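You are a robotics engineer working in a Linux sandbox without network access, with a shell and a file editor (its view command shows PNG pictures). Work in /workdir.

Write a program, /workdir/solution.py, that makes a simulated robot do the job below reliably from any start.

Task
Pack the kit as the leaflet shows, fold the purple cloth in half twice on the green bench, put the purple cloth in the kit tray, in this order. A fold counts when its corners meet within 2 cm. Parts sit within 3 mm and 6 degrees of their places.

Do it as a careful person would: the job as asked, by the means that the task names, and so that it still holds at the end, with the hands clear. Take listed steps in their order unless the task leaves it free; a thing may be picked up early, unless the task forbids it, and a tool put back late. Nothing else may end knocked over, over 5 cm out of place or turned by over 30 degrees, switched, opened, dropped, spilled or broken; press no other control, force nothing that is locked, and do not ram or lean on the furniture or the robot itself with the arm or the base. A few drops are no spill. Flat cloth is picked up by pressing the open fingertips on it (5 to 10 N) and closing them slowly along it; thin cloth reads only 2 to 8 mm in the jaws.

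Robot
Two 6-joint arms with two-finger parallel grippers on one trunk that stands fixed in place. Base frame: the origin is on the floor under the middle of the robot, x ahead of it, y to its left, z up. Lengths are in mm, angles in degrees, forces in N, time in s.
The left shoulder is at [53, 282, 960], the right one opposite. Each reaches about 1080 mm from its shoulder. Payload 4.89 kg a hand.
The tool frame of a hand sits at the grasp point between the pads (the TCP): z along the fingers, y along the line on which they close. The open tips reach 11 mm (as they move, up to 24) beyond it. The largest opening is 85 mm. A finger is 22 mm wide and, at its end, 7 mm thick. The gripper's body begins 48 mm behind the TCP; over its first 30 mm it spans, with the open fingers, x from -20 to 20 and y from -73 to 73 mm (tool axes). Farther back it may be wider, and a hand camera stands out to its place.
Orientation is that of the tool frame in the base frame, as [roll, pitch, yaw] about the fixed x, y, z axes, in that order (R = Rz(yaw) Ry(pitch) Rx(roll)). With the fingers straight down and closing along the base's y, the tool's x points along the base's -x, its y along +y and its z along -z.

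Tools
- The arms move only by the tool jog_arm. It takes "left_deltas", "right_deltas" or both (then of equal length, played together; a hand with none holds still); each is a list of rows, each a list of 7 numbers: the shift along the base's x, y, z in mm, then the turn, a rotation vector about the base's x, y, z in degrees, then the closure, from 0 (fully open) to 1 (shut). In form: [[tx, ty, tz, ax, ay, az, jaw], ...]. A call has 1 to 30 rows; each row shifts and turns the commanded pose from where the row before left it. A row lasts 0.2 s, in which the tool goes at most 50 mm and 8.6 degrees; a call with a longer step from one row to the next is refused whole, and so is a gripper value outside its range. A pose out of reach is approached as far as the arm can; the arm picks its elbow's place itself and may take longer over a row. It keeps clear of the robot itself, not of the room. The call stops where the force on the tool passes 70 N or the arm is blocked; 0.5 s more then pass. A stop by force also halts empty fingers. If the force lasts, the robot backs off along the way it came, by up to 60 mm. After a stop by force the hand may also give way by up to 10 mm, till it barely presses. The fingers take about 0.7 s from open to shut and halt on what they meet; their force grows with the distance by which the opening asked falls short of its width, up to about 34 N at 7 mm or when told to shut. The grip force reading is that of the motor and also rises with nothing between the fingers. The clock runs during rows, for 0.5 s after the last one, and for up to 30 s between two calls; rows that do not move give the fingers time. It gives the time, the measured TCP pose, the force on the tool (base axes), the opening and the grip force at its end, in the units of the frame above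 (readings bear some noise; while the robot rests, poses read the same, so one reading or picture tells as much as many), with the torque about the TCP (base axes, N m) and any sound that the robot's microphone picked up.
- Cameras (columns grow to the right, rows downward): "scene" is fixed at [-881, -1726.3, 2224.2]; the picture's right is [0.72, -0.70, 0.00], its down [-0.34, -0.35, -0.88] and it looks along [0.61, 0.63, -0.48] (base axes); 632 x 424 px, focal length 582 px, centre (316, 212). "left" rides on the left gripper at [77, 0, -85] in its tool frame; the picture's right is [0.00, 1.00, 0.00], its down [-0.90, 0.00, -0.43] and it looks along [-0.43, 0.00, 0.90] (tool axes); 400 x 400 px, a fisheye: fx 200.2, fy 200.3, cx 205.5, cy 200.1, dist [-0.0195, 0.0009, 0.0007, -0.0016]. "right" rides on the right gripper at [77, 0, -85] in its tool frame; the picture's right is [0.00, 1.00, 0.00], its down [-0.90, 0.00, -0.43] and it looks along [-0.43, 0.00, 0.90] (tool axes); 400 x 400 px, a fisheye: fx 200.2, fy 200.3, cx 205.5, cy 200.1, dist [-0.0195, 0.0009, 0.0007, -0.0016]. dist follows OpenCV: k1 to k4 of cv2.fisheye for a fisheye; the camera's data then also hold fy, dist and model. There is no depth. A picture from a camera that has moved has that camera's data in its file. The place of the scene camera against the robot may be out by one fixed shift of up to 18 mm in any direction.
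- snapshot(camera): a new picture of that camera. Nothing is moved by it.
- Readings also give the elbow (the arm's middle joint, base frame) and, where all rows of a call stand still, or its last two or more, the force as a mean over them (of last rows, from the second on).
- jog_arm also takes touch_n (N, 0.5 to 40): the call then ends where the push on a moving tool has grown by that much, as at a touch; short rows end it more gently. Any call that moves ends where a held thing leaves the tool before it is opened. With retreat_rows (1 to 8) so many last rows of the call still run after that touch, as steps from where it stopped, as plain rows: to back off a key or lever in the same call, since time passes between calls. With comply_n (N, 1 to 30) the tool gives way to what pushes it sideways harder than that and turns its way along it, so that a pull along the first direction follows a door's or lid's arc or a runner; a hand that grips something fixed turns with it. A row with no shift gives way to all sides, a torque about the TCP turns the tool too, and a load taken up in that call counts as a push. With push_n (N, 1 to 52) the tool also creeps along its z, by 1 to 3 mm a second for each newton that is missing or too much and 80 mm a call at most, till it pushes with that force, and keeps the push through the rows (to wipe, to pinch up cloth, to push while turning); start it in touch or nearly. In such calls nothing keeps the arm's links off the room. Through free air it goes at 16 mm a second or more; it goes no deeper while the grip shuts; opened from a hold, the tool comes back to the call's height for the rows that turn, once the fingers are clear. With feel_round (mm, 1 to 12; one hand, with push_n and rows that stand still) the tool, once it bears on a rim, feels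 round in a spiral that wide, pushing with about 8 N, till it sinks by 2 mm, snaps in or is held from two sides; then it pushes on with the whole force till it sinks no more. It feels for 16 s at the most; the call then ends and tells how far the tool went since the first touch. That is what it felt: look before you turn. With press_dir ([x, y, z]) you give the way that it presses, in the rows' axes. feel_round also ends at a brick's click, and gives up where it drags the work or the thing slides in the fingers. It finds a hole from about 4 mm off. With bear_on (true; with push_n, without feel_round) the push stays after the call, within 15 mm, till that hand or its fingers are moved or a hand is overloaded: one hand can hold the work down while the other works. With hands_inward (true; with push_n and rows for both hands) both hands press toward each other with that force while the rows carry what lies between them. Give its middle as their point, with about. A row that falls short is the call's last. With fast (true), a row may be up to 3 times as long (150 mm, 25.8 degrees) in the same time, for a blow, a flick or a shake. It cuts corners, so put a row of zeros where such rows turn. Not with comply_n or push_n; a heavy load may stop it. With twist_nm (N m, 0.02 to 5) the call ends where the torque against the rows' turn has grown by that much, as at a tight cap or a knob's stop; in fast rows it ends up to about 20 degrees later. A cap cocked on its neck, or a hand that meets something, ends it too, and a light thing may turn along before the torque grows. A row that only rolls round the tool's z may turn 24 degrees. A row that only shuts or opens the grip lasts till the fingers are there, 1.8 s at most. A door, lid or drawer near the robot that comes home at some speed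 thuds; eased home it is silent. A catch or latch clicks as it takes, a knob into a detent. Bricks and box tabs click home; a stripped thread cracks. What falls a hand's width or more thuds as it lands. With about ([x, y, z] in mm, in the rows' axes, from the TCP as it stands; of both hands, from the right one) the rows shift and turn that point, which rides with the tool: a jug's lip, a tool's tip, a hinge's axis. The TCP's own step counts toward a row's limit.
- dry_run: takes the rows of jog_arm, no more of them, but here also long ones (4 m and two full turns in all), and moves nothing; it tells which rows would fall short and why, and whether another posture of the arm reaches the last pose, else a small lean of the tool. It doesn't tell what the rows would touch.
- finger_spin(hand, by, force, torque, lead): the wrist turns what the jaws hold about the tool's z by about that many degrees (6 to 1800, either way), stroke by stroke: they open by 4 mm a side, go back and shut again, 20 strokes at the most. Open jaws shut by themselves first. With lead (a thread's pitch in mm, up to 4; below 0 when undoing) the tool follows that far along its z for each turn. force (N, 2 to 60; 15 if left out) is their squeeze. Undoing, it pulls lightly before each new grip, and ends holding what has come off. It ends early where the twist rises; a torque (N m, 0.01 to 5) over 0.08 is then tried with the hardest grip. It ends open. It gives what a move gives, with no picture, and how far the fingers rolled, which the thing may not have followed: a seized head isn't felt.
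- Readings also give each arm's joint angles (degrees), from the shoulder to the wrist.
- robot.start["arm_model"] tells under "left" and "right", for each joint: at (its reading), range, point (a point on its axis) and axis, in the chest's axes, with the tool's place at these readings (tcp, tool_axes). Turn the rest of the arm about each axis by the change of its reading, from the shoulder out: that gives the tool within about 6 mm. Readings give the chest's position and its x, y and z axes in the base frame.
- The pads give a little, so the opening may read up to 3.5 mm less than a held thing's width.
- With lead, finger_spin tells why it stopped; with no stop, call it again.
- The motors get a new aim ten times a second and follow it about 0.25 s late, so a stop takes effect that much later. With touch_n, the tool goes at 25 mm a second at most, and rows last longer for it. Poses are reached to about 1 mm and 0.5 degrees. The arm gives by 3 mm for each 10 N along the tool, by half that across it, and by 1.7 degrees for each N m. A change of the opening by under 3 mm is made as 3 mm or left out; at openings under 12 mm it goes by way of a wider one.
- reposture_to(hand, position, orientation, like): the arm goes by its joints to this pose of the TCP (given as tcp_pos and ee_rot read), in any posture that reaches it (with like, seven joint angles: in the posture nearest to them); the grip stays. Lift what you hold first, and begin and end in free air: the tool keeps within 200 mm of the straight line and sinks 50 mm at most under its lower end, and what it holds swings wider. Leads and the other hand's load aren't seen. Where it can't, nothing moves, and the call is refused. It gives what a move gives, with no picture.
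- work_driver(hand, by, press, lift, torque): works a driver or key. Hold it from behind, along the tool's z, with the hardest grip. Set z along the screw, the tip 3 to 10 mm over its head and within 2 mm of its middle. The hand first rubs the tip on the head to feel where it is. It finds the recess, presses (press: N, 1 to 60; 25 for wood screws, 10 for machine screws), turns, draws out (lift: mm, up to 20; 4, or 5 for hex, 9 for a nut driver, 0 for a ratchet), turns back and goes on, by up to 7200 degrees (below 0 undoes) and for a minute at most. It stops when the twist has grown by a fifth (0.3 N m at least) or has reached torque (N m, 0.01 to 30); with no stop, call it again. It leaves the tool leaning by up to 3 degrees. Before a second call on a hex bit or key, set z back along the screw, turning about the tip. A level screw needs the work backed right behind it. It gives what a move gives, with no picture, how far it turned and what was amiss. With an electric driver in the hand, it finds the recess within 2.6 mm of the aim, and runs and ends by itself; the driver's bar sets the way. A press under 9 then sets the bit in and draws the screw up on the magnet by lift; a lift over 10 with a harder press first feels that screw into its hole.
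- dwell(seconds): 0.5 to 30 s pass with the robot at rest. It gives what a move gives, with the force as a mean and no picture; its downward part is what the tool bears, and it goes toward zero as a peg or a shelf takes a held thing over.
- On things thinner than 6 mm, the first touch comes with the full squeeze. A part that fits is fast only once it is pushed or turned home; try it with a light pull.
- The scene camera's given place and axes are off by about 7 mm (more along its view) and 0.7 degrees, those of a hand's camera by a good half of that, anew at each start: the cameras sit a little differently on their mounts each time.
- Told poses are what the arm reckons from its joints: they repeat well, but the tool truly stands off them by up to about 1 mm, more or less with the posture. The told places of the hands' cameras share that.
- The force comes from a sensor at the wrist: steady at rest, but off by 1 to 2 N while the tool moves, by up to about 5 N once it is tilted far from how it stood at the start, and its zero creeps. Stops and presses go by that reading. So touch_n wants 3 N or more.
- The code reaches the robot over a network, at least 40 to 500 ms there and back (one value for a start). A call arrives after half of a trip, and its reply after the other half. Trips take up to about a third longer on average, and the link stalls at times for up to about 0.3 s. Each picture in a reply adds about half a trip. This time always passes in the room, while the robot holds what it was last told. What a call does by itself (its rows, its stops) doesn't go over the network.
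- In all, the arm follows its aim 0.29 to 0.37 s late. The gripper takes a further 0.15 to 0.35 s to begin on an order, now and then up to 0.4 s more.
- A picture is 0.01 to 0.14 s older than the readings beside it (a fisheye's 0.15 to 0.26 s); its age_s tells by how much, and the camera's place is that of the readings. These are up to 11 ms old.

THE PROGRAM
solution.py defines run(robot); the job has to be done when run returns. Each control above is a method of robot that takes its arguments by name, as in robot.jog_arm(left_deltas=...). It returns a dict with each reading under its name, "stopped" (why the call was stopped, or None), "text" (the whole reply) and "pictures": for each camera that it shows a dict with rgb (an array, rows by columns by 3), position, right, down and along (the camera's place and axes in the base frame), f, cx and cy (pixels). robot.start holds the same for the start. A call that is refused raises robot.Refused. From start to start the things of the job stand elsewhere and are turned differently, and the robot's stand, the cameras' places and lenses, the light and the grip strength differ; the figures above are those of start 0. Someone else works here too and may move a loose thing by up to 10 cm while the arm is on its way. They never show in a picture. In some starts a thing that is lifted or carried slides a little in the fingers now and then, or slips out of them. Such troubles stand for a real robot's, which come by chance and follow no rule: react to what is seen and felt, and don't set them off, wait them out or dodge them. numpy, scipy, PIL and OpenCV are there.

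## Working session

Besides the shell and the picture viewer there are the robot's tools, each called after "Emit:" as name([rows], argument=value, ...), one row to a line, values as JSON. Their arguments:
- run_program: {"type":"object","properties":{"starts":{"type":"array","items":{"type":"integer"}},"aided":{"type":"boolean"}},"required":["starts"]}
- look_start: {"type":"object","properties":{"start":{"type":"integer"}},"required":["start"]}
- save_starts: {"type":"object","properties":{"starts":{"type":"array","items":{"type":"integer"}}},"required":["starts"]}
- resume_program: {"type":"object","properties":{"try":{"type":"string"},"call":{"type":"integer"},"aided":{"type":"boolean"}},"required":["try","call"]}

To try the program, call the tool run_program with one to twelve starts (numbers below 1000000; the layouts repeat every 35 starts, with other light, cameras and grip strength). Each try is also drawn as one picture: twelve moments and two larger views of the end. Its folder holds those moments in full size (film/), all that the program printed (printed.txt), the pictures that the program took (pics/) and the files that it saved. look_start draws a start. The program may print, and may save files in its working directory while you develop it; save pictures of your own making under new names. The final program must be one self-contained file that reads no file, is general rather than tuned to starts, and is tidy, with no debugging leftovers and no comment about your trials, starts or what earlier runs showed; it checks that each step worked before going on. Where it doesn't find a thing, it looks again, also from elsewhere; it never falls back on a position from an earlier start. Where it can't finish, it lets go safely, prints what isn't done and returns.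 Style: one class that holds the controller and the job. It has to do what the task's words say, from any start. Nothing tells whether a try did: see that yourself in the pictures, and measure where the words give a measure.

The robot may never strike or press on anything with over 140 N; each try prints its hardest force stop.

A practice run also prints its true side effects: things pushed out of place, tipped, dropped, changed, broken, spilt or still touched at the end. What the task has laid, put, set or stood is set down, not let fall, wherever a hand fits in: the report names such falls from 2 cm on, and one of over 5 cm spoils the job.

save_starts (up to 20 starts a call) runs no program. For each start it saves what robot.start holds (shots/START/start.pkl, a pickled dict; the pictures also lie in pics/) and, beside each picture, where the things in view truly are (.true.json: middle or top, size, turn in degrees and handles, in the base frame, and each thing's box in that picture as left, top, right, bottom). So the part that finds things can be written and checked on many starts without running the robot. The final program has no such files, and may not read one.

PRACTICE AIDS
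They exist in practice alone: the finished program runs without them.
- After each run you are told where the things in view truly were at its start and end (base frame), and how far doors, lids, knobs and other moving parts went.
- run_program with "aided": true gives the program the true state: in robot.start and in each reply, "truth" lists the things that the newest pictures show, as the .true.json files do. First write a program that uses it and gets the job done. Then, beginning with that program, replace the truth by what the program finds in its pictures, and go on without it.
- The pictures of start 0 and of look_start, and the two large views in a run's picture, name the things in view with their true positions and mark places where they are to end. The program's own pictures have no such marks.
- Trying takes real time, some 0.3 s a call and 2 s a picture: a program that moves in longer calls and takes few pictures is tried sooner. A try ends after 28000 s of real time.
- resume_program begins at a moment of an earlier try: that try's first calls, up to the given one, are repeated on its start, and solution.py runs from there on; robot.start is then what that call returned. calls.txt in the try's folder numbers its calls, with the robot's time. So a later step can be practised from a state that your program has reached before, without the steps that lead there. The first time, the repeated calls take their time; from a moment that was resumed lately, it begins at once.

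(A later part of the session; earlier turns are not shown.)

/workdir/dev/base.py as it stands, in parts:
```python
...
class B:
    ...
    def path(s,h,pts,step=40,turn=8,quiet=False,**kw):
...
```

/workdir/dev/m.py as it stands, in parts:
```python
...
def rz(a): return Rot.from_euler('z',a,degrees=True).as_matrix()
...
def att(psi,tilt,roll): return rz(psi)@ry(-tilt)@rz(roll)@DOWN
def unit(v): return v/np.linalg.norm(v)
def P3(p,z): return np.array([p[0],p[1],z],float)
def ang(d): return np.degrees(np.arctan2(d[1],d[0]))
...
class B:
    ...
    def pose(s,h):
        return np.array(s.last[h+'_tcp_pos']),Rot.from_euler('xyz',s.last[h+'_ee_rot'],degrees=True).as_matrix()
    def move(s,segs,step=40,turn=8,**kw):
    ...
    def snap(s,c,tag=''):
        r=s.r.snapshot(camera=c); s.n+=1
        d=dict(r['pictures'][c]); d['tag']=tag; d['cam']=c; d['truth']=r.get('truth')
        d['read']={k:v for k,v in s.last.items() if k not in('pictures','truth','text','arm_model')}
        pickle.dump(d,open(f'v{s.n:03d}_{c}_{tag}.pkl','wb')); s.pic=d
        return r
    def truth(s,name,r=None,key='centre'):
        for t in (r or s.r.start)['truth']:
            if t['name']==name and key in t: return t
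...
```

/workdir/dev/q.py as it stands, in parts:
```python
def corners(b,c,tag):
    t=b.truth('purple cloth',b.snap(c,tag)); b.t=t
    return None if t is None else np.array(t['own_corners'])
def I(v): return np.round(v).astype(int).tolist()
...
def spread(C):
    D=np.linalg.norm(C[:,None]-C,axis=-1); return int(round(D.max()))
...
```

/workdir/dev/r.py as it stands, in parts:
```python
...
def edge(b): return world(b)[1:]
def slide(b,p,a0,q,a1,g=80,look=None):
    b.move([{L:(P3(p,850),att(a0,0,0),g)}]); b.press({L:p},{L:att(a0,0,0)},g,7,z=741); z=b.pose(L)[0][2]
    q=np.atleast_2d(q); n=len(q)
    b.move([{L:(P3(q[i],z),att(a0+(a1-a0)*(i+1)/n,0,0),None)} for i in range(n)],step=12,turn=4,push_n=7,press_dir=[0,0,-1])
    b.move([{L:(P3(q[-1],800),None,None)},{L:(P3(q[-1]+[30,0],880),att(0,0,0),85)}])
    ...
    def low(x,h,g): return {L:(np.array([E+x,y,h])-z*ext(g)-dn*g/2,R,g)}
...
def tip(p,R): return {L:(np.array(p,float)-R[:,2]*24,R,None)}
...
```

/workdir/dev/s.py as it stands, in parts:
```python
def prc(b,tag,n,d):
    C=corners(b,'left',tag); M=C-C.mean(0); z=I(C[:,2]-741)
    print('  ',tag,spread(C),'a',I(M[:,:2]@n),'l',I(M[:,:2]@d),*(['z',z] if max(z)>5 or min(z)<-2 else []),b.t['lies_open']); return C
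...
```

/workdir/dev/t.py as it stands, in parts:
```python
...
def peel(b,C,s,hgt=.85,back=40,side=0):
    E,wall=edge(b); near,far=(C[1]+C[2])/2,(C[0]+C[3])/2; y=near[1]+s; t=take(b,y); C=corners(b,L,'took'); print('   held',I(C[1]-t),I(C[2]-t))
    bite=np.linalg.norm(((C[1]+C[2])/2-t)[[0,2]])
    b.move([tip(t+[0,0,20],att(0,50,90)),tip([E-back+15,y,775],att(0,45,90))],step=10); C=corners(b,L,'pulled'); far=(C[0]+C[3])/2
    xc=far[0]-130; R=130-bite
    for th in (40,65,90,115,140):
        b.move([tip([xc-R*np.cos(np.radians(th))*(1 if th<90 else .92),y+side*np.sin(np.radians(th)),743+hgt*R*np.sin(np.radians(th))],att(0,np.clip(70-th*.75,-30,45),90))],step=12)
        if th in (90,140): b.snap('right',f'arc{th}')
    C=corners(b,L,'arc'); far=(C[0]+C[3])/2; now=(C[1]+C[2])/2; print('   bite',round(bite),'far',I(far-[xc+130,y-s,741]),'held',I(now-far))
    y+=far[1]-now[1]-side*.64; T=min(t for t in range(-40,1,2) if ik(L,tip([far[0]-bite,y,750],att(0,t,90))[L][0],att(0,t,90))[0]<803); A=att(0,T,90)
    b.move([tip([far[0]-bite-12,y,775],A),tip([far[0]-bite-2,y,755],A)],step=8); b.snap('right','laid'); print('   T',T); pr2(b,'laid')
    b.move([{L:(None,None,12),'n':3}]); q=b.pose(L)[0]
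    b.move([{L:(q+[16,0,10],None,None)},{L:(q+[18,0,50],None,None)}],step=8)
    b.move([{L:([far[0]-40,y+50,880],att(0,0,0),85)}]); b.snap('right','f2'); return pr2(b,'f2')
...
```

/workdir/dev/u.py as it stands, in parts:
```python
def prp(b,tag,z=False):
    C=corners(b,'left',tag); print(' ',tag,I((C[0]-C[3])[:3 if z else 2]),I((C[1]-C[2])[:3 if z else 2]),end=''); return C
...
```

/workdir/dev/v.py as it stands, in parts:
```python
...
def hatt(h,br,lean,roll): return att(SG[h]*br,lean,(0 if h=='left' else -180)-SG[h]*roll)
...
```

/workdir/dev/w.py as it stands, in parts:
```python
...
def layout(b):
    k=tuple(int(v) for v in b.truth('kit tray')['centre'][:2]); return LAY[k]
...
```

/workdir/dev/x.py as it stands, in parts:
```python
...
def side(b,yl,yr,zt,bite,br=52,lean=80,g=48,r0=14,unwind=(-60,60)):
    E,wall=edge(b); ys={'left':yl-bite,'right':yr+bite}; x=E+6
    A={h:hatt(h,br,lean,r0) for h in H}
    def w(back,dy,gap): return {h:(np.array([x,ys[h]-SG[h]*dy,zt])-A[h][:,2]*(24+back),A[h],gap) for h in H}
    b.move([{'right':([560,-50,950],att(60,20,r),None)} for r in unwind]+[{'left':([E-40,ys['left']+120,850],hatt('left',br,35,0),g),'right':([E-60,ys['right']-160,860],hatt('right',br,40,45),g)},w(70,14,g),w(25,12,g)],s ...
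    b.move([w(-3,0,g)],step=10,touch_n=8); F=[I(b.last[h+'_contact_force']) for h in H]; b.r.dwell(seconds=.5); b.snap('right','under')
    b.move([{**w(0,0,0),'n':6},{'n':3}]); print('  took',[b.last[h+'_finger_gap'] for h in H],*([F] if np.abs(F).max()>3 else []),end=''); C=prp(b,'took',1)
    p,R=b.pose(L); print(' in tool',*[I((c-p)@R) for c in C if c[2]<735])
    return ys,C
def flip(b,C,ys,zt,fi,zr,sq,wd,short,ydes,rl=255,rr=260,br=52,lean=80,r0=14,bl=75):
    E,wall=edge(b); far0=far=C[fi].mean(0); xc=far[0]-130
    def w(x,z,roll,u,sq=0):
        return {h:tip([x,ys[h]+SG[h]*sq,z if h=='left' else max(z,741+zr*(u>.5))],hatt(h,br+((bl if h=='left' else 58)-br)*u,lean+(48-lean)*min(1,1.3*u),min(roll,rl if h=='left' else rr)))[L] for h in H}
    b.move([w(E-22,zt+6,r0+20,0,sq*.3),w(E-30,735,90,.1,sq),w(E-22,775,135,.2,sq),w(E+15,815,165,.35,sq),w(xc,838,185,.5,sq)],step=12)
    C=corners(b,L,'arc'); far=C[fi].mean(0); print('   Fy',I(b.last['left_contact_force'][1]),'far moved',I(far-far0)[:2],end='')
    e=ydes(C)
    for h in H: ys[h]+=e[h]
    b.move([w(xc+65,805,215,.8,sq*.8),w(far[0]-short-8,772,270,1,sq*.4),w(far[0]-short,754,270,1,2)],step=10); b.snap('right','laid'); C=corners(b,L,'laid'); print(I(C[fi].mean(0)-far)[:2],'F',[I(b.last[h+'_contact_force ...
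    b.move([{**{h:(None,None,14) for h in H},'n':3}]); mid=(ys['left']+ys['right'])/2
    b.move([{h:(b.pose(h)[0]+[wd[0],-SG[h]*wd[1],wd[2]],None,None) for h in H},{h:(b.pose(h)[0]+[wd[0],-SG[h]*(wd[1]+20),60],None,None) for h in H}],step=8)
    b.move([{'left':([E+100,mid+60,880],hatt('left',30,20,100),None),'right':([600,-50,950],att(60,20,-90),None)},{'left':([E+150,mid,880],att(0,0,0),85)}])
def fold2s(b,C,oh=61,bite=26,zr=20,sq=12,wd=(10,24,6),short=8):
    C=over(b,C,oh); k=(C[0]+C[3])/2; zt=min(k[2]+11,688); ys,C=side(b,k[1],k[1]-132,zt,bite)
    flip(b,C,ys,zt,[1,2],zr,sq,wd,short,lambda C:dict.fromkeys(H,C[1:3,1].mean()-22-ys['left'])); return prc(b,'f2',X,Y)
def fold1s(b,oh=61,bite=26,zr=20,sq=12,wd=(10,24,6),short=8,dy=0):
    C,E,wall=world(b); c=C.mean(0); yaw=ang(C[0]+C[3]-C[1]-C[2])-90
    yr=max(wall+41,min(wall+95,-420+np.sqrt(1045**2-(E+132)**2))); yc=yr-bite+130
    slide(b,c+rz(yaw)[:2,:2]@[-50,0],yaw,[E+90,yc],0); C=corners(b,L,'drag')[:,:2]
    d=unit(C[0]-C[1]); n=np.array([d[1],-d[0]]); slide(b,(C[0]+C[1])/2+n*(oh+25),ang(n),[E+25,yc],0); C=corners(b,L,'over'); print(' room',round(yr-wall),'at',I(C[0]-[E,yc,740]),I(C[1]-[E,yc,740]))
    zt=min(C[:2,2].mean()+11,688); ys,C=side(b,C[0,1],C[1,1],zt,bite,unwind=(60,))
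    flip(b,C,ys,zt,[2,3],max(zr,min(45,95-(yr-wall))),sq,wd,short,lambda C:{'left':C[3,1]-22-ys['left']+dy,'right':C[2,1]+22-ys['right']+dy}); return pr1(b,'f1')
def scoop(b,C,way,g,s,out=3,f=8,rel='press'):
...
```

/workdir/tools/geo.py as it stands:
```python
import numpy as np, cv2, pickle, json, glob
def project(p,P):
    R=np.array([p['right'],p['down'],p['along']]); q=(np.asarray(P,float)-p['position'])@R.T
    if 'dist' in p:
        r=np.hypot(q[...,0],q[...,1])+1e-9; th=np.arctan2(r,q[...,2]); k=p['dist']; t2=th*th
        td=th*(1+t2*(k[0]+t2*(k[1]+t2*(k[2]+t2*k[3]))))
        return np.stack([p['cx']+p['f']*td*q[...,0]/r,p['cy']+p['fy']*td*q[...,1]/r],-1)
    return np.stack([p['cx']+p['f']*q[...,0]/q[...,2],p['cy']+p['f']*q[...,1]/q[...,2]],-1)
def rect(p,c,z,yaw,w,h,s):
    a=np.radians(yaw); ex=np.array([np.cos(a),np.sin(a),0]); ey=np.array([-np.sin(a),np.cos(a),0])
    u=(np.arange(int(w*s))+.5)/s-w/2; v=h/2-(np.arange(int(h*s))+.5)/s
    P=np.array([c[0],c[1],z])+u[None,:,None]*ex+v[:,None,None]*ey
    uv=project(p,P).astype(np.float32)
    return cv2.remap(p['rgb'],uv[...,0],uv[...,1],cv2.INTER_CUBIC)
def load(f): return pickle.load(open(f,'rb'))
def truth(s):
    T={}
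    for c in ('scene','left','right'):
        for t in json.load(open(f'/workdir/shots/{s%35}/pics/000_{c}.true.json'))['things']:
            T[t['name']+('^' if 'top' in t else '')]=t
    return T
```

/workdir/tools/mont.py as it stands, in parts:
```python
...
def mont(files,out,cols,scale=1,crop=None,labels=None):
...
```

View /workdir/tmp/a.png

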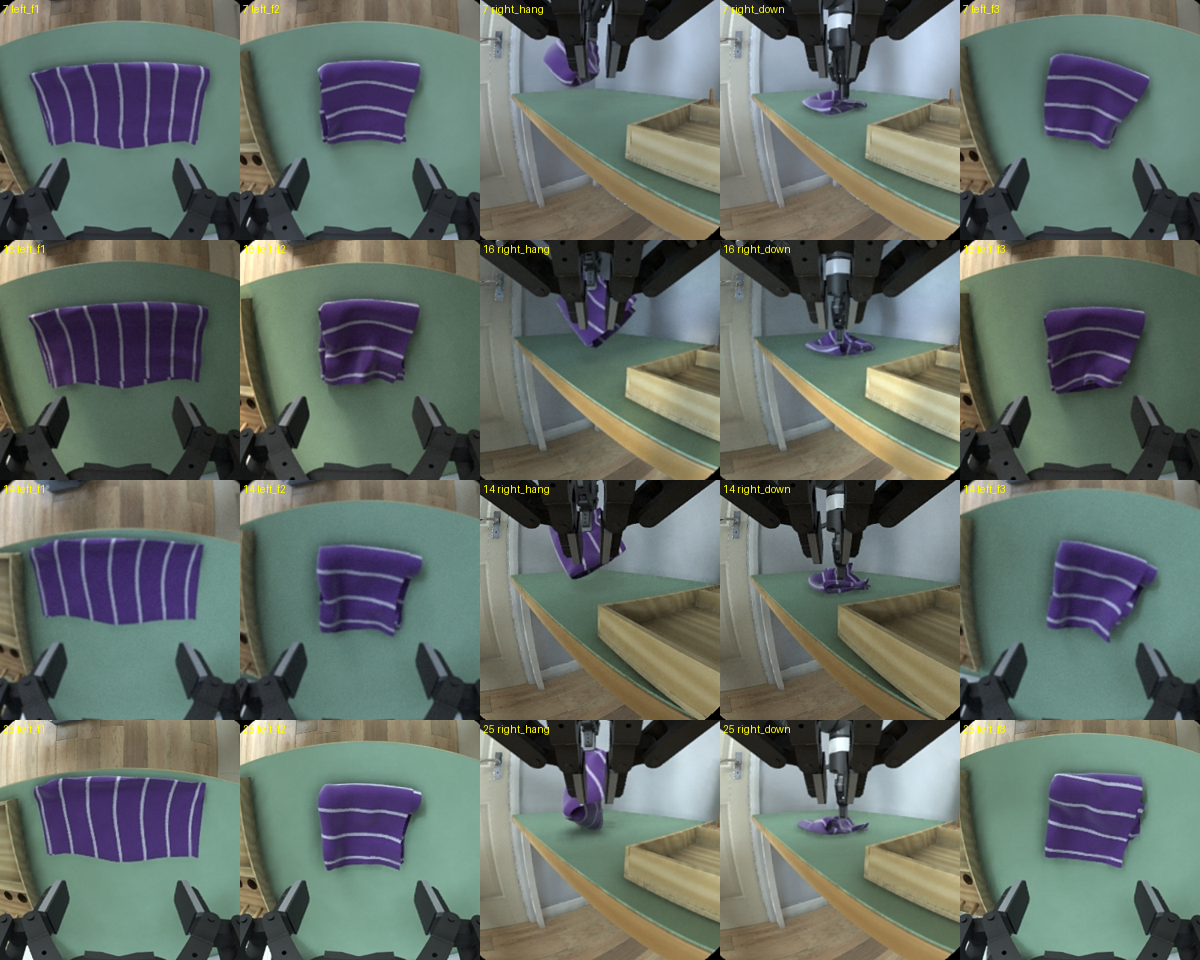

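```bash
cd /workdir && python - <<'E'
s=open('dev/x.py').read()
s=s.replace("""    e=ydes(C)
    for h in H: ys[h]+=e[h]
    b.move([w(xc+65,805,215,.8,sq*.8),w(far[0]-short-8,772,270,1,sq*.4),w(far[0]-short,754,270,1,2)],step=10)""","""    e=ydes(C)
    for h in H: ys[h]+=e[h][1]
    def v(x,*a): return {h:w(e[h][0]+x,*a)[h] for h in H}
    b.move([w(xc+65,805,215,.8,sq*.8),v(-8,772,270,1,sq*.4),v(0,754,270,1,2)],step=10)""")
s=s.replace("lambda C:dict.fromkeys(H,C[1:3,1].mean()-22-ys['left'])","lambda C:dict.fromkeys(H,(C[1:3,0].mean()-short,C[1:3,1].mean()-22-ys['left']))").replace("wd=(10,24,6),short=8):","wd=(10,24,6),short=14):")
s=s.replace("{'left':C[3,1]-22-ys['left']+dy,'right':C[2,1]+22-ys['right']+dy}","{'left':(C[3,0]-short,C[3,1]-20-ys['left']+dy),'right':(C[2,0]-short,C[2,1]+20-ys['right']+dy)}").replace("short=8,dy=0","short=17,dy=0")
s=s.replace("print('   Fy',I(b.last['left_contact_force'][1]),'far moved',I(far-far0)[:2],end='')","pass").replace("""; C=corners(b,L,'laid'); print(I(C[fi].mean(0)-far)[:2],'F',[I(b.last[h+'_contact_force']) for h in H])""","")
s=s.replace("""; print('  took',[b.last[h+'_finger_gap'] for h in H],*([F] if np.abs(F).max()>3 else []),end=''); C=prp(b,'took',1)
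    p,R=b.pose(L); print(' in tool',*[I((c-p)@R) for c in C if c[2]<735])""","""; C=corners(b,L,'took')
    p,R=b.pose(L); print('   in tool',*[I((c-p)@R) for c in C if c[2]<735 and abs(c[1]-p[1])<80])""")
open('dev/x.py','w').write(s)
E
cat > dev/y.py <<'E'
def diag(b,C,oh):
    E,wall=edge(b); k=C[:,:2].mean(0); c=np.array(b.t['centre'][:2]); a=ang(k-c); yc=wall+160; c=k-unit(k-c)*92
    slide(b,c,a-180,[[E+135,yc],[E+125,yc]],0,g=76); C=prc(b,'spun2',X,Y); k=C[:,:2].mean(0); c=np.array(b.t['centre'][:2]); v=unit(c-k)
    slide(b,k+v*(oh+22),ang(v),[E+22,yc],0,g=70); C=corners(b,L,'tip'); print('   tip',*[I(c-[E,yc,740]) for c in C]); return C
def carry(b,C,oh=68,bite=16,up=12,lam=45,rho=45,zr=24,br=52,drag=12,wd=(10,24,10)):
    E,wall=edge(b); C=diag(b,C,oh); k=C.mean(0); y=k[1]-bite; zt=min(k[2]+up,688); A=hatt(L,br,80,14); g=50
    if k[2]<500: return
    def w(back,dy,gap): return {L:(np.array([E+6,y+dy,zt])-A[:,2]*(24+back),A,gap)}
    b.move([{'right':([E-60,y-230,860],att(70,50,0),85),L:([E-40,y+120,850],hatt(L,br,35,0),g)},w(70,20,g),w(25,16,g)],step=30)
    b.move([w(-3,0,g)],step=10,touch_n=8); b.r.dwell(seconds=.5); b.snap('right','under3')
    b.move([{**w(0,0,0),'n':6},{'n':3}]); C=corners(b,L,'took3'); p,R=b.pose(L); print('   in tool',b.last['left_finger_gap'],*[I((c-p)@R) for c in C])
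    def u(x,z,roll,lean,bb=br): return tip([x,y,z],hatt(L,bb,lean,roll))
    b.move([u(E-22,zt+6,34,80),u(E-30,735,90,76),u(E-22,785,135,70),u(E+25,850,165,62),u(E+80,915,180,60),u(E+90,975,180,60)],step=14); b.snap('right','hang3'); prc(b,'hang3',X,Y)
    b.move([{'right':([560,-200,950],att(30,20,0),85)}])
    t=b.truth('kit tray',b.snap('scene','s'),key='top'); yaw=(t['yaw']+180)%180-90; c=np.array(t['top'][:2]); R=rz(yaw)[:2,:2]
    D=R@unit(np.ones(2)); T=np.array([D[1],-D[0]]); mid=c+R@[0,-20]; q=mid+D*(92-up)+T*bite*.8; bb=45-yaw
    def v(s,z,roll,lean): return tip(P3(q+D*s,745+z),hatt(L,bb,lean,roll))
    b.move([v(-150-drag,230,180,60)],step=25); b.move([v(-155-drag,172,180,60),v(-130,150,180+rho*.3,58),v(-70,100,180+rho*.7,(60+lam)/2),v(-15,zr+22,180+rho,lam),v(0,zr,180+rho,lam)],step=10,touch_n=10)
    b.snap('right','laid3'); prc(b,'laid3',X,Y); b.move([{L:(None,None,16),'n':3}]); p=b.pose(L)[0]
    b.move([{L:(p+P3(D*wd[0]-T*wd[1],wd[2]),None,None)},{L:(p+P3(D*wd[0]-T*(wd[1]+20),70),None,None)}],step=8)
    b.move([{L:(P3(c+[-20,60],900),hatt(L,30,20,90),None)},{L:(P3(c+[30,0],890),att(0,0,0),85)}]); C=prc(b,'f3',X,Y); K=np.array(b.t['corners'])[:,:2]
    print('   in tray',I((np.array(b.t['centre'][:2])-c)@R),I((C[:,:2].mean(0)-c)@R),'x',I([((K-c)@R)[:,0].min(),((K-c)@R)[:,0].max()]),b.t['top_z'])
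E
cat > dev/c29.py <<'E'
def run(robot):
    b=B(robot); k=layout(b)
    V1,V2,S={21:({},{},{}),22:({},{},dict(lam=30,rho=60)),10:({},{},dict(rho=20,zr=20)),14:(dict(zr=45),dict(zr=45),dict(oh=62,bite=20)),6:(dict(wd=(20,16,6)),dict(wd=(20,16,6)),dict(oh=72,up=16)),
      25:(dict(wd=(4,28,4)),dict(wd=(4,28,4)),dict(rho=70,zr=34)),1:({},{},dict(lam=20,rho=70,zr=16)),19:({},{},dict(wd=(22,10,10)))}[k]
    C=fold1s(b,**V1); C=fold2s(b,C,**V2)
    if spread(C)<45: carry(b,C,**S)
E
cat > mk.sh <<'E'
cd /workdir; cat dev/m.py dev/w.py dev/q.py dev/r.py dev/s.py dev/u.py dev/v.py dev/x.py dev/y.py dev/$1.py > solution.py; python -m py_compile solution.py; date
E
sh mk.sh c29
```

```text
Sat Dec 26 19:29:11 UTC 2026
```

Emit:
run_program(starts=[21,22,10,14,6,25,1,19], aided=true)

```text
start 21: the program ran to its end; ended at 165 s after 67 calls; force stops 0; side effects: work cloth on the floor; picture: runs/039_start21/film.png
truly, at the start (base frame, mm): kit tray middle [772.0, 56.0, 769.0], turned -94.0 degrees; short black spool middle [687.0, -272.0, 766.0], turned 71.0 degrees; short red spool middle [807.0, -346.0, 766.0], turned 11.0 degrees; short teal spool middle [834.0, -208.0, 766.0], turned 9.0 degrees; short purple spool middle [638.0, -180.0, 766.0], turned 80.0 degrees; short white spool middle [645.0, -344.0, 766.0], turned -116.0 degrees; yellow bead tube middle [753.0, -266.0, 768.0], turned -42.0 degrees; pink bead tube middle [795.0, -103.0, 768.0], turned -164.0 degrees; blue bead tube middle [888.0, -270.0, 768.0], turned 97.0 degrees; orange bead tube middle [848.0, -114.0, 768.0], turned 116.0 degrees; green bead tube middle [749.0, -113.0, 768.0], turned 20.0 degrees; purple cloth middle [789.0, 372.0, 741.0], its own corners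 [[635.0, 491.0, 741.0], [666.0, 233.0, 741.0], [929.0, 259.0, 741.0], [898.0, 516.0, 741.0]], 100% lying open; green bench top [875.0, 260.0, 740.0], turned -90.0 degrees; kit tray top [713.0, 61.0, 745.0], turned -94.0 degrees
truly, at the end (base frame, mm): kit tray middle [772.0, 56.0, 769.0], turned -94.0 degrees; short black spool middle [687.0, -272.0, 766.0], turned 71.0 degrees; short teal spool middle [834.0, -208.0, 766.0], turned 9.0 degrees; short purple spool middle [638.0, -180.0, 766.0], turned 80.0 degrees; short white spool middle [645.0, -344.0, 766.0], turned -116.0 degrees; yellow bead tube middle [753.0, -266.0, 768.0], turned -42.0 degrees; pink bead tube middle [795.0, -103.0, 768.0], turned -164.0 degrees; blue bead tube middle [888.0, -270.0, 768.0], turned 97.0 degrees; orange bead tube middle [848.0, -114.0, 768.0], turned 116.0 degrees; green bead tube middle [749.0, -113.0, 768.0], turned 20.0 degrees; purple cloth middle [589.0, 292.0, 6.0], its own corners [[608.0, 414.0, 13.0], [546.0, 311.0, 3.0], [613.0, 302.0, 14.0], [600.0, 386.0, 1.0]], 40% lying open; green bench top [875.0, 260.0, 740.0], turned -90.0 degrees; kit tray top [713.0, 61.0, 745.0], turned -94.0 degrees
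 room 95 at [-3, 130, -61] [-1, -129, -65]
   in tool [12, 0, -1]
   f1 [2, 1, 1] [1, 8, 2]
  spun [1, 3] [-9, 3]  over [-7, 4, -1] [-9, 2, 2] at [-5, 65, -66] [2, 61, -65]
   in tool [19, 1, -14] [1, 0, 10]
   f2 31 a [-4, 0, 8, -4] l [19, -7, -10, -2] z [0, 0, 0, 10] 0.29
   spun2 36 a [-14, 8, 4, 2] l [-17, 6, 14, -3] z [0, 0, 0, 10] 0.31
   tip [16, 46, -727] [-46, -57, -737] [21, -66, -726] [8, 18, -739]

start 22: the program ran to its end; ended at 172 s after 67 calls; force stops 0; side effects: work cloth on the floor; picture: runs/039_start22/film.png
truly, at the start (base frame, mm): kit tray middle [789.0, 42.0, 769.0], turned -92.0 degrees; short black spool middle [701.0, -171.0, 766.0], turned -118.0 degrees; short red spool middle [790.0, -185.0, 766.0], turned -44.0 degrees; short teal spool middle [885.0, -313.0, 766.0], turned 133.0 degrees; short purple spool middle [740.0, -249.0, 766.0], turned 4.0 degrees; short white spool middle [827.0, -249.0, 766.0], turned 83.0 degrees; yellow bead tube middle [772.0, -314.0, 768.0], turned -156.0 degrees; pink bead tube middle [708.0, -324.0, 768.0], turned -134.0 degrees; blue bead tube middle [913.0, -121.0, 768.0], turned 41.0 degrees; orange bead tube middle [800.0, -116.0, 768.0], turned -177.0 degrees; green bead tube middle [888.0, -185.0, 768.0], turned -43.0 degrees; purple cloth middle [814.0, 339.0, 741.0], its own corners [[677.0, 478.0, 741.0], [675.0, 218.0, 741.0], [938.0, 209.0, 741.0], [942.0, 468.0, 741.0]], 100% lying open; green bench top [875.0, 260.0, 740.0], turned -90.0 degrees; kit tray top [730.0, 44.0, 745.0], turned -92.0 degrees
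truly, at the end (base frame, mm): kit tray middle [789.0, 42.0, 769.0], turned -92.0 degrees; short black spool middle [701.0, -171.0, 766.0], turned -118.0 degrees; short red spool middle [790.0, -185.0, 766.0], turned -44.0 degrees; short teal spool middle [885.0, -313.0, 766.0], turned 133.0 degrees; short purple spool middle [740.0, -249.0, 766.0], turned 4.0 degrees; short white spool middle [827.0, -249.0, 766.0], turned 83.0 degrees; yellow bead tube middle [772.0, -314.0, 768.0], turned -156.0 degrees; pink bead tube middle [708.0, -324.0, 768.0], turned -134.0 degrees; blue bead tube middle [913.0, -121.0, 768.0], turned 41.0 degrees; orange bead tube middle [800.0, -116.0, 768.0], turned -177.0 degrees; green bead tube middle [888.0, -185.0, 768.0], turned -43.0 degrees; purple cloth middle [642.0, 321.0, 11.0], its own corners [[663.0, 344.0, 3.0], [741.0, 354.0, 1.0], [755.0, 315.0, 1.0], [615.0, 356.0, 3.0]], 36% lying open; green bench top [875.0, 260.0, 740.0], turned -90.0 degrees; kit tray top [730.0, 44.0, 745.0], turned -92.0 degrees
 room 95 at [-3, 130, -64] [-4, -125, -66]
   in tool [24, 0, -7]
   f1 [12, 2, 0] [13, 11, 2]
  spun [-1, 13] [-10, 13]  over [-7, 13, -1] [-10, 13, 2] at [0, 73, -64] [7, 60, -63]
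   in tool [17, 0, -8] [12, 0, 9]
   f2 31 a [3, -7, 5, 0] l [1, 12, -3, -11] z [25, 2, 0, 22] 0.26
   spun2 29 a [-5, -4, 1, 8] l [1, -13, 7, 6] z [22, 2, 0, 21] 0.27
   tip [71, -7, -737] [149, 3, -739] [163, -36, -739] [23, 5, -737]

start 10: the program ran to its end; ended at 151 s after 67 calls; force stops 0; side effects: work cloth on the floor; picture: runs/039_start10/film.png
truly, at the start (base frame, mm): kit tray middle [791.0, 38.0, 769.0], turned -93.0 degrees; short black spool middle [895.0, -338.0, 766.0], turned 108.0 degrees; short red spool middle [867.0, -175.0, 766.0], turned 143.0 degrees; short teal spool middle [695.0, -344.0, 766.0], turned 77.0 degrees; short purple spool middle [648.0, -268.0, 766.0], turned 132.0 degrees; short white spool middle [841.0, -240.0, 766.0], turned 33.0 degrees; yellow bead tube middle [751.0, -342.0, 768.0], turned 59.0 degrees; pink bead tube middle [799.0, -136.0, 768.0], turned 101.0 degrees; blue bead tube middle [728.0, -138.0, 768.0], turned -158.0 degrees; orange bead tube middle [622.0, -151.0, 768.0], turned 170.0 degrees; green bead tube middle [780.0, -206.0, 768.0], turned 111.0 degrees; purple cloth middle [824.0, 363.0, 741.0], its own corners [[697.0, 511.0, 741.0], [677.0, 252.0, 741.0], [939.0, 225.0, 741.0], [960.0, 484.0, 741.0]], 100% lying open; green bench top [875.0, 260.0, 740.0], turned -90.0 degrees; kit tray top [732.0, 41.0, 745.0], turned -93.0 degrees
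truly, at the end (base frame, mm): kit tray middle [791.0, 38.0, 769.0], turned -93.0 degrees; short black spool middle [895.0, -338.0, 766.0], turned 108.0 degrees; short red spool middle [867.0, -175.0, 766.0], turned 143.0 degrees; short teal spool middle [695.0, -344.0, 766.0], turned 77.0 degrees; short purple spool middle [648.0, -268.0, 766.0], turned 132.0 degrees; short white spool middle [841.0, -240.0, 766.0], turned 33.0 degrees; yellow bead tube middle [751.0, -342.0, 768.0], turned 59.0 degrees; pink bead tube middle [799.0, -136.0, 768.0], turned 101.0 degrees; blue bead tube middle [728.0, -138.0, 768.0], turned -158.0 degrees; orange bead tube middle [622.0, -151.0, 768.0], turned 170.0 degrees; green bead tube middle [780.0, -206.0, 768.0], turned 111.0 degrees; purple cloth middle [564.0, 277.0, 9.0], its own corners [[588.0, 399.0, 1.0], [494.0, 308.0, 1.0], [520.0, 313.0, 8.0], [575.0, 349.0, 1.0]], 35% lying open; green bench top [875.0, 260.0, 740.0], turned -90.0 degrees; kit tray top [732.0, 41.0, 745.0], turned -93.0 degrees
 room 95 at [-2, 131, -63] [-5, -125, -67]
   in tool [13, 0, -2]
   f1 [1, -2, 0] [0, 7, 1]
  spun [2, 2] [-8, 1]  over [-12, 4, 1] [-8, 1, 2] at [-7, 63, -64] [5, 59, -65]
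   in tool [17, -1, -15] [2, 0, 14]
   f2 28 a [-3, 3, 10, -9] l [17, -7, -8, -2] z [0, 2, 0, 17] 0.29
   spun2 28 a [-12, 4, 0, 8] l [-12, 6, 11, -5] z [0, 1, 0, 17] 0.3
   tip [-4, 50, -739] [-98, -41, -739] [-72, -36, -731] [-17, 0, -739]

start 14: the program ran to its end; ended at 234 s after 87 calls; force stops 0; side effects: none; picture: runs/039_start14/film.png
truly, at the start (base frame, mm): kit tray middle [772.0, 44.0, 769.0], turned -100.0 degrees; short black spool middle [847.0, -203.0, 766.0], turned 176.0 degrees; short red spool middle [694.0, -265.0, 766.0], turned 50.0 degrees; short teal spool middle [904.0, -302.0, 766.0], turned -45.0 degrees; short purple spool middle [842.0, -143.0, 766.0], turned -133.0 degrees; short white spool middle [654.0, -327.0, 766.0], turned 8.0 degrees; yellow bead tube middle [749.0, -264.0, 768.0], turned 109.0 degrees; pink bead tube middle [798.0, -281.0, 768.0], turned -26.0 degrees; blue bead tube middle [760.0, -161.0, 768.0], turned -152.0 degrees; orange bead tube middle [675.0, -194.0, 768.0], turned 180.0 degrees; green bead tube middle [748.0, -218.0, 768.0], turned -75.0 degrees; purple cloth middle [783.0, 332.0, 741.0], its own corners [[637.0, 463.0, 741.0], [650.0, 203.0, 741.0], [914.0, 210.0, 741.0], [902.0, 470.0, 741.0]], 100% lying open; green bench top [875.0, 260.0, 740.0], turned -90.0 degrees; kit tray top [714.0, 54.0, 745.0], turned -100.0 degrees
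truly, at the end (base frame, mm): kit tray middle [772.0, 44.0, 769.0], turned -100.0 degrees; short black spool middle [847.0, -203.0, 766.0], turned 176.0 degrees; short red spool middle [694.0, -265.0, 766.0], turned 50.0 degrees; short teal spool middle [904.0, -302.0, 766.0], turned -45.0 degrees; short purple spool middle [842.0, -143.0, 766.0], turned -133.0 degrees; short white spool middle [654.0, -327.0, 766.0], turned 8.0 degrees; yellow bead tube middle [749.0, -264.0, 768.0], turned 109.0 degrees; pink bead tube middle [798.0, -281.0, 768.0], turned -26.0 degrees; blue bead tube middle [760.0, -161.0, 768.0], turned -152.0 degrees; orange bead tube middle [675.0, -194.0, 768.0], turned 180.0 degrees; green bead tube middle [748.0, -218.0, 768.0], turned -75.0 degrees; purple cloth middle [682.0, 49.0, 764.0], its own corners [[773.0, 41.0, 746.0], [745.0, 33.0, 753.0], [734.0, 15.0, 746.0], [756.0, 50.0, 746.0]], 26% lying open; green bench top [875.0, 260.0, 740.0], turned -90.0 degrees; kit tray top [714.0, 54.0, 745.0], turned -100.0 degrees; class kit leaflet middle [1053.0, -100.0, 873.0], turned -90.0 degrees
 room 95 at [-3, 131, -63] [-1, -129, -66]
   in tool [13, 0, 0]
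   f1 [3, 3, 0] [10, 12, 1]
  spun [-3, 4] [-11, 11]  over [-7, 6, -3] [-11, 11, 1] at [0, 67, -66] [7, 61, -63]
   in tool [18, 0, -6] [9, 0, 5]
   f2 17 a [6, -8, 2, 0] l [4, 7, -5, -7] 0.28
   spun2 15 a [-8, 1, 2, 4] l [1, -10, 5, 4] 0.28
   tip [-16, 2, -69] [-13, -10, -61] [-7, 4, -62] [-21, -3, -54]
   in tool 2.6 [19, 0, -6] [11, 1, 6] [11, 1, -8] [7, -1, -3]
   hang3 16 a [0, 4, -3, -2] l [0, -6, 3, 4] z [264, 250, 261, 250] 0.13
REACH ['left hand out of reach, approached as far as the arm can']
   laid3 16 a [4, 3, -1, -5] l [1, -6, 3, 2] z [146, 133, 145, 134] 0.16
   f3 47 a [21, -7, -18, 4] l [6, -2, -20, 15] z [5, 12, 5, 5] 0.26
   in tray [-31, -10] [41, -12] x [-105, 60] 806.0

start 6: the program ran to its end; ended at 166 s after 67 calls; force stops 0; side effects: work cloth on the floor; picture: runs/039_start6/film.png
truly, at the start (base frame, mm): kit tray middle [830.0, 59.0, 769.0], turned -89.0 degrees; short black spool middle [931.0, -146.0, 766.0], turned 156.0 degrees; short red spool middle [837.0, -202.0, 766.0], turned 90.0 degrees; short teal spool middle [833.0, -123.0, 766.0], turned -69.0 degrees; short purple spool middle [706.0, -272.0, 766.0], turned 120.0 degrees; short white spool middle [929.0, -294.0, 766.0], turned -123.0 degrees; yellow bead tube middle [694.0, -192.0, 768.0], turned 175.0 degrees; pink bead tube middle [945.0, -220.0, 768.0], turned -1.0 degrees; blue bead tube middle [753.0, -367.0, 768.0], turned 132.0 degrees; orange bead tube middle [704.0, -147.0, 768.0], turned 87.0 degrees; green bead tube middle [764.0, -269.0, 768.0], turned -136.0 degrees; purple cloth middle [851.0, 364.0, 741.0], its own corners [[701.0, 489.0, 741.0], [724.0, 231.0, 741.0], [986.0, 245.0, 741.0], [966.0, 504.0, 741.0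]], 100% lying open; green bench top [925.0, 260.0, 740.0], turned -90.0 degrees; kit tray top [771.0, 58.0, 745.0], turned -89.0 degrees
truly, at the end (base frame, mm): kit tray middle [830.0, 59.0, 769.0], turned -89.0 degrees; short black spool middle [931.0, -146.0, 766.0], turned 156.0 degrees; short red spool middle [837.0, -202.0, 766.0], turned 90.0 degrees; short teal spool middle [833.0, -123.0, 766.0], turned -69.0 degrees; short purple spool middle [706.0, -272.0, 766.0], turned 120.0 degrees; short white spool middle [929.0, -294.0, 766.0], turned -123.0 degrees; yellow bead tube middle [694.0, -192.0, 768.0], turned 175.0 degrees; pink bead tube middle [945.0, -220.0, 768.0], turned -1.0 degrees; blue bead tube middle [753.0, -367.0, 768.0], turned 132.0 degrees; orange bead tube middle [704.0, -147.0, 768.0], turned 87.0 degrees; green bead tube middle [764.0, -269.0, 768.0], turned -136.0 degrees; purple cloth middle [639.0, 306.0, 9.0], its own corners [[719.0, 398.0, 1.0], [610.0, 345.0, 13.0], [644.0, 332.0, 4.0], [685.0, 340.0, 3.0]], 30% lying open; green bench top [925.0, 260.0, 740.0], turned -90.0 degrees; kit tray top [771.0, 58.0, 745.0], turned -89.0 degrees
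 room 76 at [-2, 131, -64] [-2, -126, -67]
   in tool [13, 0, 2]
   f1 [6, -6, 0] [-3, 3, 4]
  spun [6, 7] [-3, -2]  over [-9, 10, 6] [-2, -3, 4] at [-4, 69, -60] [5, 59, -66]
   in tool [14, 0, -9] [9, 1, 13]
   f2 21 a [5, -1, 1, -4] l [8, -2, 2, -8] z [1, 1, 0, 9] 0.27
   spun2 17 a [-9, 2, -1, 7] l [1, 1, 0, -2] z [2, 1, 0, 8] 0.28
   tip [77, 32, -739] [-32, -21, -727] [2, -34, -736] [43, -26, -737]

start 25: the program ran to its end; ended at 120 s after 54 calls; force stops 1, the hardest at 77 N; side effects: work cloth is still touched; picture: runs/039_start25/film.png
truly, at the start (base frame, mm): kit tray middle [821.0, 39.0, 769.0], turned -92.0 degrees; short black spool middle [845.0, -254.0, 766.0], turned 76.0 degrees; short red spool middle [821.0, -130.0, 766.0], turned 60.0 degrees; short teal spool middle [925.0, -278.0, 766.0], turned 150.0 degrees; short purple spool middle [829.0, -193.0, 766.0], turned -101.0 degrees; short white spool middle [766.0, -347.0, 766.0], turned -102.0 degrees; yellow bead tube middle [710.0, -299.0, 768.0], turned 76.0 degrees; pink bead tube middle [741.0, -187.0, 768.0], turned 136.0 degrees; blue bead tube middle [758.0, -289.0, 768.0], turned 88.0 degrees; orange bead tube middle [758.0, -125.0, 768.0], turned -109.0 degrees; green bead tube middle [838.0, -311.0, 768.0], turned 94.0 degrees; purple cloth middle [806.0, 372.0, 741.0], its own corners [[666.0, 508.0, 741.0], [669.0, 247.0, 741.0], [933.0, 244.0, 741.0], [931.0, 503.0, 741.0]], 100% lying open; green bench top [925.0, 260.0, 740.0], turned -90.0 degrees; kit tray top [762.0, 41.0, 745.0], turned -92.0 degrees
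truly, at the end (base frame, mm): kit tray middle [821.0, 39.0, 769.0], turned -92.0 degrees; short black spool middle [845.0, -254.0, 766.0], turned 76.0 degrees; short red spool middle [821.0, -130.0, 766.0], turned 60.0 degrees; short teal spool middle [925.0, -278.0, 766.0], turned 150.0 degrees; short purple spool middle [829.0, -193.0, 766.0], turned -101.0 degrees; short white spool middle [766.0, -347.0, 766.0], turned -102.0 degrees; yellow bead tube middle [710.0, -299.0, 768.0], turned 76.0 degrees; pink bead tube middle [741.0, -187.0, 768.0], turned 136.0 degrees; blue bead tube middle [758.0, -289.0, 768.0], turned 88.0 degrees; orange bead tube middle [758.0, -125.0, 768.0], turned -109.0 degrees; green bead tube middle [838.0, -311.0, 768.0], turned 94.0 degrees; purple cloth middle [711.0, 359.0, 735.0], its own corners [[607.0, 422.0, 727.0], [833.0, 401.0, 745.0], [842.0, 392.0, 741.0], [634.0, 404.0, 713.0]], 45% lying open; green bench top [925.0, 260.0, 740.0], turned -90.0 degrees; kit tray top [762.0, 41.0, 745.0], turned -92.0 degrees
 room 94 at [-3, 131, -63] [-2, -126, -64]
   in tool [13, -1, -1]
   f1 [3, 3, 0] [3, 9, 2]
  spun [-3, 3] [-12, 6]  over [-7, 4, -4] [-12, 7, 4] at [-2, 64, -67] [5, 60, -63]
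   in tool [19, -1, -10] [-2, 0, 12]
STOP stopped in row 5 (right hand): the held thing left the tool; the commanded pose is now the
REACH ['right hand out of reach, approached as far as the arm can']
STOP stopped in row 8 (left hand): the force on the tool passed its limit at 77 N (the readings
REACH ['right hand out of reach, approached as far as the arm can']
   f2 237 a [-122, 104, 113, -95] l [18, -4, -13, -1] z [-14, 4, 0, -28] 0.45

start 1: the program ran to its end; ended at 240 s after 87 calls; force stops 0; side effects: none; picture: runs/039_start1/film.png
truly, at the start (base frame, mm): kit tray middle [843.0, 102.0, 769.0], turned -89.0 degrees; short black spool middle [767.0, -217.0, 766.0], turned 97.0 degrees; short red spool middle [715.0, -76.0, 766.0], turned 35.0 degrees; short teal spool middle [851.0, -225.0, 766.0], turned 170.0 degrees; short purple spool middle [852.0, -59.0, 766.0], turned -93.0 degrees; short white spool middle [896.0, -139.0, 766.0], turned 13.0 degrees; yellow bead tube middle [943.0, -86.0, 768.0], turned 76.0 degrees; pink bead tube middle [680.0, -253.0, 768.0], turned -59.0 degrees; blue bead tube middle [693.0, -130.0, 768.0], turned -16.0 degrees; orange bead tube middle [941.0, -188.0, 768.0], turned -2.0 degrees; green bead tube middle [706.0, -196.0, 768.0], turned -98.0 degrees; purple cloth middle [845.0, 407.0, 741.0], its own corners [[691.0, 527.0, 741.0], [721.0, 269.0, 742.0], [984.0, 294.0, 741.0], [955.0, 551.0, 741.0]], 100% lying open; green bench top [925.0, 310.0, 740.0], turned -90.0 degrees; kit tray top [784.0, 101.0, 745.0], turned -89.0 degrees
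truly, at the end (base frame, mm): kit tray middle [846.0, 96.0, 769.0], turned -88.0 degrees; short black spool middle [767.0, -217.0, 766.0], turned 97.0 degrees; short red spool middle [715.0, -76.0, 766.0], turned 35.0 degrees; short teal spool middle [851.0, -225.0, 766.0], turned 170.0 degrees; short purple spool middle [852.0, -59.0, 766.0], turned -93.0 degrees; short white spool middle [896.0, -139.0, 766.0], turned 13.0 degrees; yellow bead tube middle [943.0, -86.0, 768.0], turned 76.0 degrees; pink bead tube middle [680.0, -253.0, 768.0], turned -59.0 degrees; blue bead tube middle [693.0, -130.0, 768.0], turned -16.0 degrees; orange bead tube middle [941.0, -188.0, 768.0], turned -2.0 degrees; green bead tube middle [706.0, -196.0, 768.0], turned -98.0 degrees; purple cloth middle [714.0, 43.0, 774.0], its own corners [[729.0, -2.0, 772.0], [763.0, -23.0, 777.0], [750.0, -26.0, 772.0], [734.0, 15.0, 772.0]], 21% lying open; green bench top [925.0, 310.0, 740.0], turned -90.0 degrees; kit tray top [787.0, 94.0, 745.0], turned -88.0 degrees; class kit leaflet middle [1103.0, -50.0, 873.0], turned -90.0 degrees
 room 41 at [-2, 128, -65] [-1, -130, -65]
   in tool [22, 0, -5]
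   f1 [9, 4, 0] [13, 11, 4]
  spun [-3, 9] [-11, 14]  over [-6, 10, -3] [-11, 14, 4] at [0, 69, -66] [6, 59, -63]
   in tool [17, 0, -6] [11, 0, 6]
   f2 17 a [4, -6, 2, 0] l [3, 8, -6, -6] 0.26
   spun2 17 a [-6, -2, 2, 4] l [1, -10, 6, 2] z [0, 1, 0, 6] 0.27
   tip [-6, -1, -76] [-6, -13, -72] [-1, 3, -70] [-14, -6, -63]
   in tool 2.9 [21, 0, 0] [15, 0, 13] [13, 1, -3] [8, -1, 3]
   hang3 16 a [0, 6, -4, -2] l [0, -8, 4, 4] z [261, 254, 261, 248] 0.13
REACH ['left hand out of reach, approached as far as the arm can']
   laid3 16 a [1, 7, -4, -5] l [1, -6, 3, 2] z [188, 181, 188, 175] 0.12
   f3 48 a [-15, 19, 6, -10] l [7, -14, -17, 24] z [31, 36, 31, 31] 0.21
   in tray [-75, -48] [-47, -101] x [-137, -2] 833.0

start 19: the program ran to its end; ended at 228 s after 87 calls; force stops 0; side effects: none; picture: runs/039_start19/film.png
truly, at the start (base frame, mm): kit tray middle [794.0, 153.0, 769.0], turned -89.0 degrees; short black spool middle [906.0, -82.0, 766.0], turned -172.0 degrees; short red spool middle [666.0, -83.0, 766.0], turned 117.0 degrees; short teal spool middle [812.0, -11.0, 766.0], turned -9.0 degrees; short purple spool middle [735.0, -158.0, 766.0], turned 8.0 degrees; short white spool middle [835.0, -136.0, 766.0], turned 156.0 degrees; yellow bead tube middle [717.0, -101.0, 768.0], turned 90.0 degrees; pink bead tube middle [649.0, -212.0, 768.0], turned -147.0 degrees; blue bead tube middle [745.0, -23.0, 768.0], turned -159.0 degrees; orange bead tube middle [877.0, -223.0, 768.0], turned 124.0 degrees; green bead tube middle [896.0, -8.0, 768.0], turned -170.0 degrees; purple cloth middle [820.0, 468.0, 741.0], its own corners [[729.0, 640.0, 741.0], [651.0, 392.0, 741.0], [900.0, 307.0, 741.0], [979.0, 555.0, 741.0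]], 100% lying open; green bench top [875.0, 360.0, 740.0], turned -90.0 degrees; kit tray top [735.0, 152.0, 745.0], turned -89.0 degrees
truly, at the end (base frame, mm): kit tray middle [795.0, 149.0, 769.0], turned -88.0 degrees; short black spool middle [906.0, -82.0, 766.0], turned -172.0 degrees; short red spool middle [666.0, -83.0, 766.0], turned 117.0 degrees; short teal spool middle [812.0, -11.0, 766.0], turned -9.0 degrees; short purple spool middle [735.0, -158.0, 766.0], turned 8.0 degrees; short white spool middle [835.0, -136.0, 766.0], turned 156.0 degrees; yellow bead tube middle [717.0, -101.0, 768.0], turned 90.0 degrees; pink bead tube middle [649.0, -212.0, 768.0], turned -147.0 degrees; blue bead tube middle [745.0, -23.0, 768.0], turned -159.0 degrees; orange bead tube middle [877.0, -223.0, 768.0], turned 124.0 degrees; green bead tube middle [896.0, -8.0, 768.0], turned -170.0 degrees; purple cloth middle [693.0, 111.0, 768.0], its own corners [[760.0, 76.0, 752.0], [761.0, 73.0, 751.0], [762.0, 73.0, 746.0], [757.0, 84.0, 755.0]], 21% lying open; green bench top [875.0, 360.0, 740.0], turned -90.0 degrees; kit tray top [736.0, 147.0, 745.0], turned -88.0 degrees; class kit leaflet middle [1053.0, 0.0, 873.0], turned -90.0 degrees
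 room 41 at [-4, 131, -63] [-1, -128, -65]
   in tool [15, 0, 5]
   f1 [9, -10, 0] [-1, 0, 3]
  spun [11, 10] [-1, -2]   pressed t94 |z 754.2 g 80.4 gf 1 Fz 4.1
  over [-7, 11, 11] [-1, -2, 3] at [-1, 70, -59] [6, 59, -70]
   in tool [11, 0, -7] [21, 1, 8]
   f2 17 a [-4, -1, 0, 5] l [9, -3, -2, -5] 0.27
   spun2 14 a [-4, 4, 2, -2] l [-8, 2, 2, 4] 0.28
   tip [-12, -6, -75] [-11, 3, -68] [-5, 0, -70] [-19, -3, -68]
   in tool 2.7 [16, 0, 12] [12, 1, 3] [12, 1, 7] [12, 0, 7]
   hang3 12 a [4, -3, 0, 0] l [-4, 4, 0, 2] z [252, 257, 255, 251] 0.13
REACH ['left hand out of reach, approached as far as the arm can']
   laid3 10 a [4, -3, 0, -2] l [-3, 3, -1, 1] z [152, 157, 156, 151] 0.14
   f3 15 a [0, 1, 2, -3] l [0, -4, -4, 8] z [11, 10, 5, 14] 0.21
   in tray [-44, -34] [22, -71] x [-87, 26] 823.0
```

```bash
cd /workdir && cat > tools/vw6.py <<'E'
import sys,glob; sys.path[:0]=['/workdir/tools']
from geo import *; from mont import mont
# vw6.py RUN starts size cam_tag[:index]... : zoom on the cloth, corners marked
ims=[];labs=[]
for s in sys.argv[2].split(','):
    for tag in sys.argv[4:]:
        tag,_,i=tag.partition(':'); fs=sorted(glob.glob(f'/workdir/runs/{sys.argv[1]}_start{s}/v*_{tag}.pkl')); labs.append(f'{s} {tag}')
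        if not fs: ims.append(np.zeros((260,260,3),np.uint8)); continue
        p=load(fs[int(i or -1)]); t=[t for t in p['truth'] if t['name']=='purple cloth']; h=int(sys.argv[3])//2
        if not t: ims.append(cv2.resize(p['rgb'],(260,260))); continue
        C=np.array(t[0]['own_corners']); uv=project(p,C); low=C[:,2]<730; c=(uv[low] if low.any() else uv).mean(0)
        M=np.array([[130/h,0,130-c[0]*130/h],[0,130/h,130-c[1]*130/h]]); im=cv2.warpAffine(p['rgb'],M,(260,260),flags=cv2.INTER_CUBIC)
        for q,col in zip(uv,((255,0,0),(0,255,0),(0,255,255),(255,255,0))): cv2.circle(im,tuple(int(v) for v in M@[*q,1]),2,col,-1)
        ims.append(np.ascontiguousarray(im[::-1,::-1]) if p['cam']=='right' else im)
n=len(sys.argv[4:]); mont(ims,'/workdir/tmp/a.png',n if n>3 else 2*n if n>1 else 5,1,labels=labs)
E
python tools/vw6.py 039 21,10,25,14 200 left_f1 left_over right_under left_took left_f2
```

```text
(no output)
```

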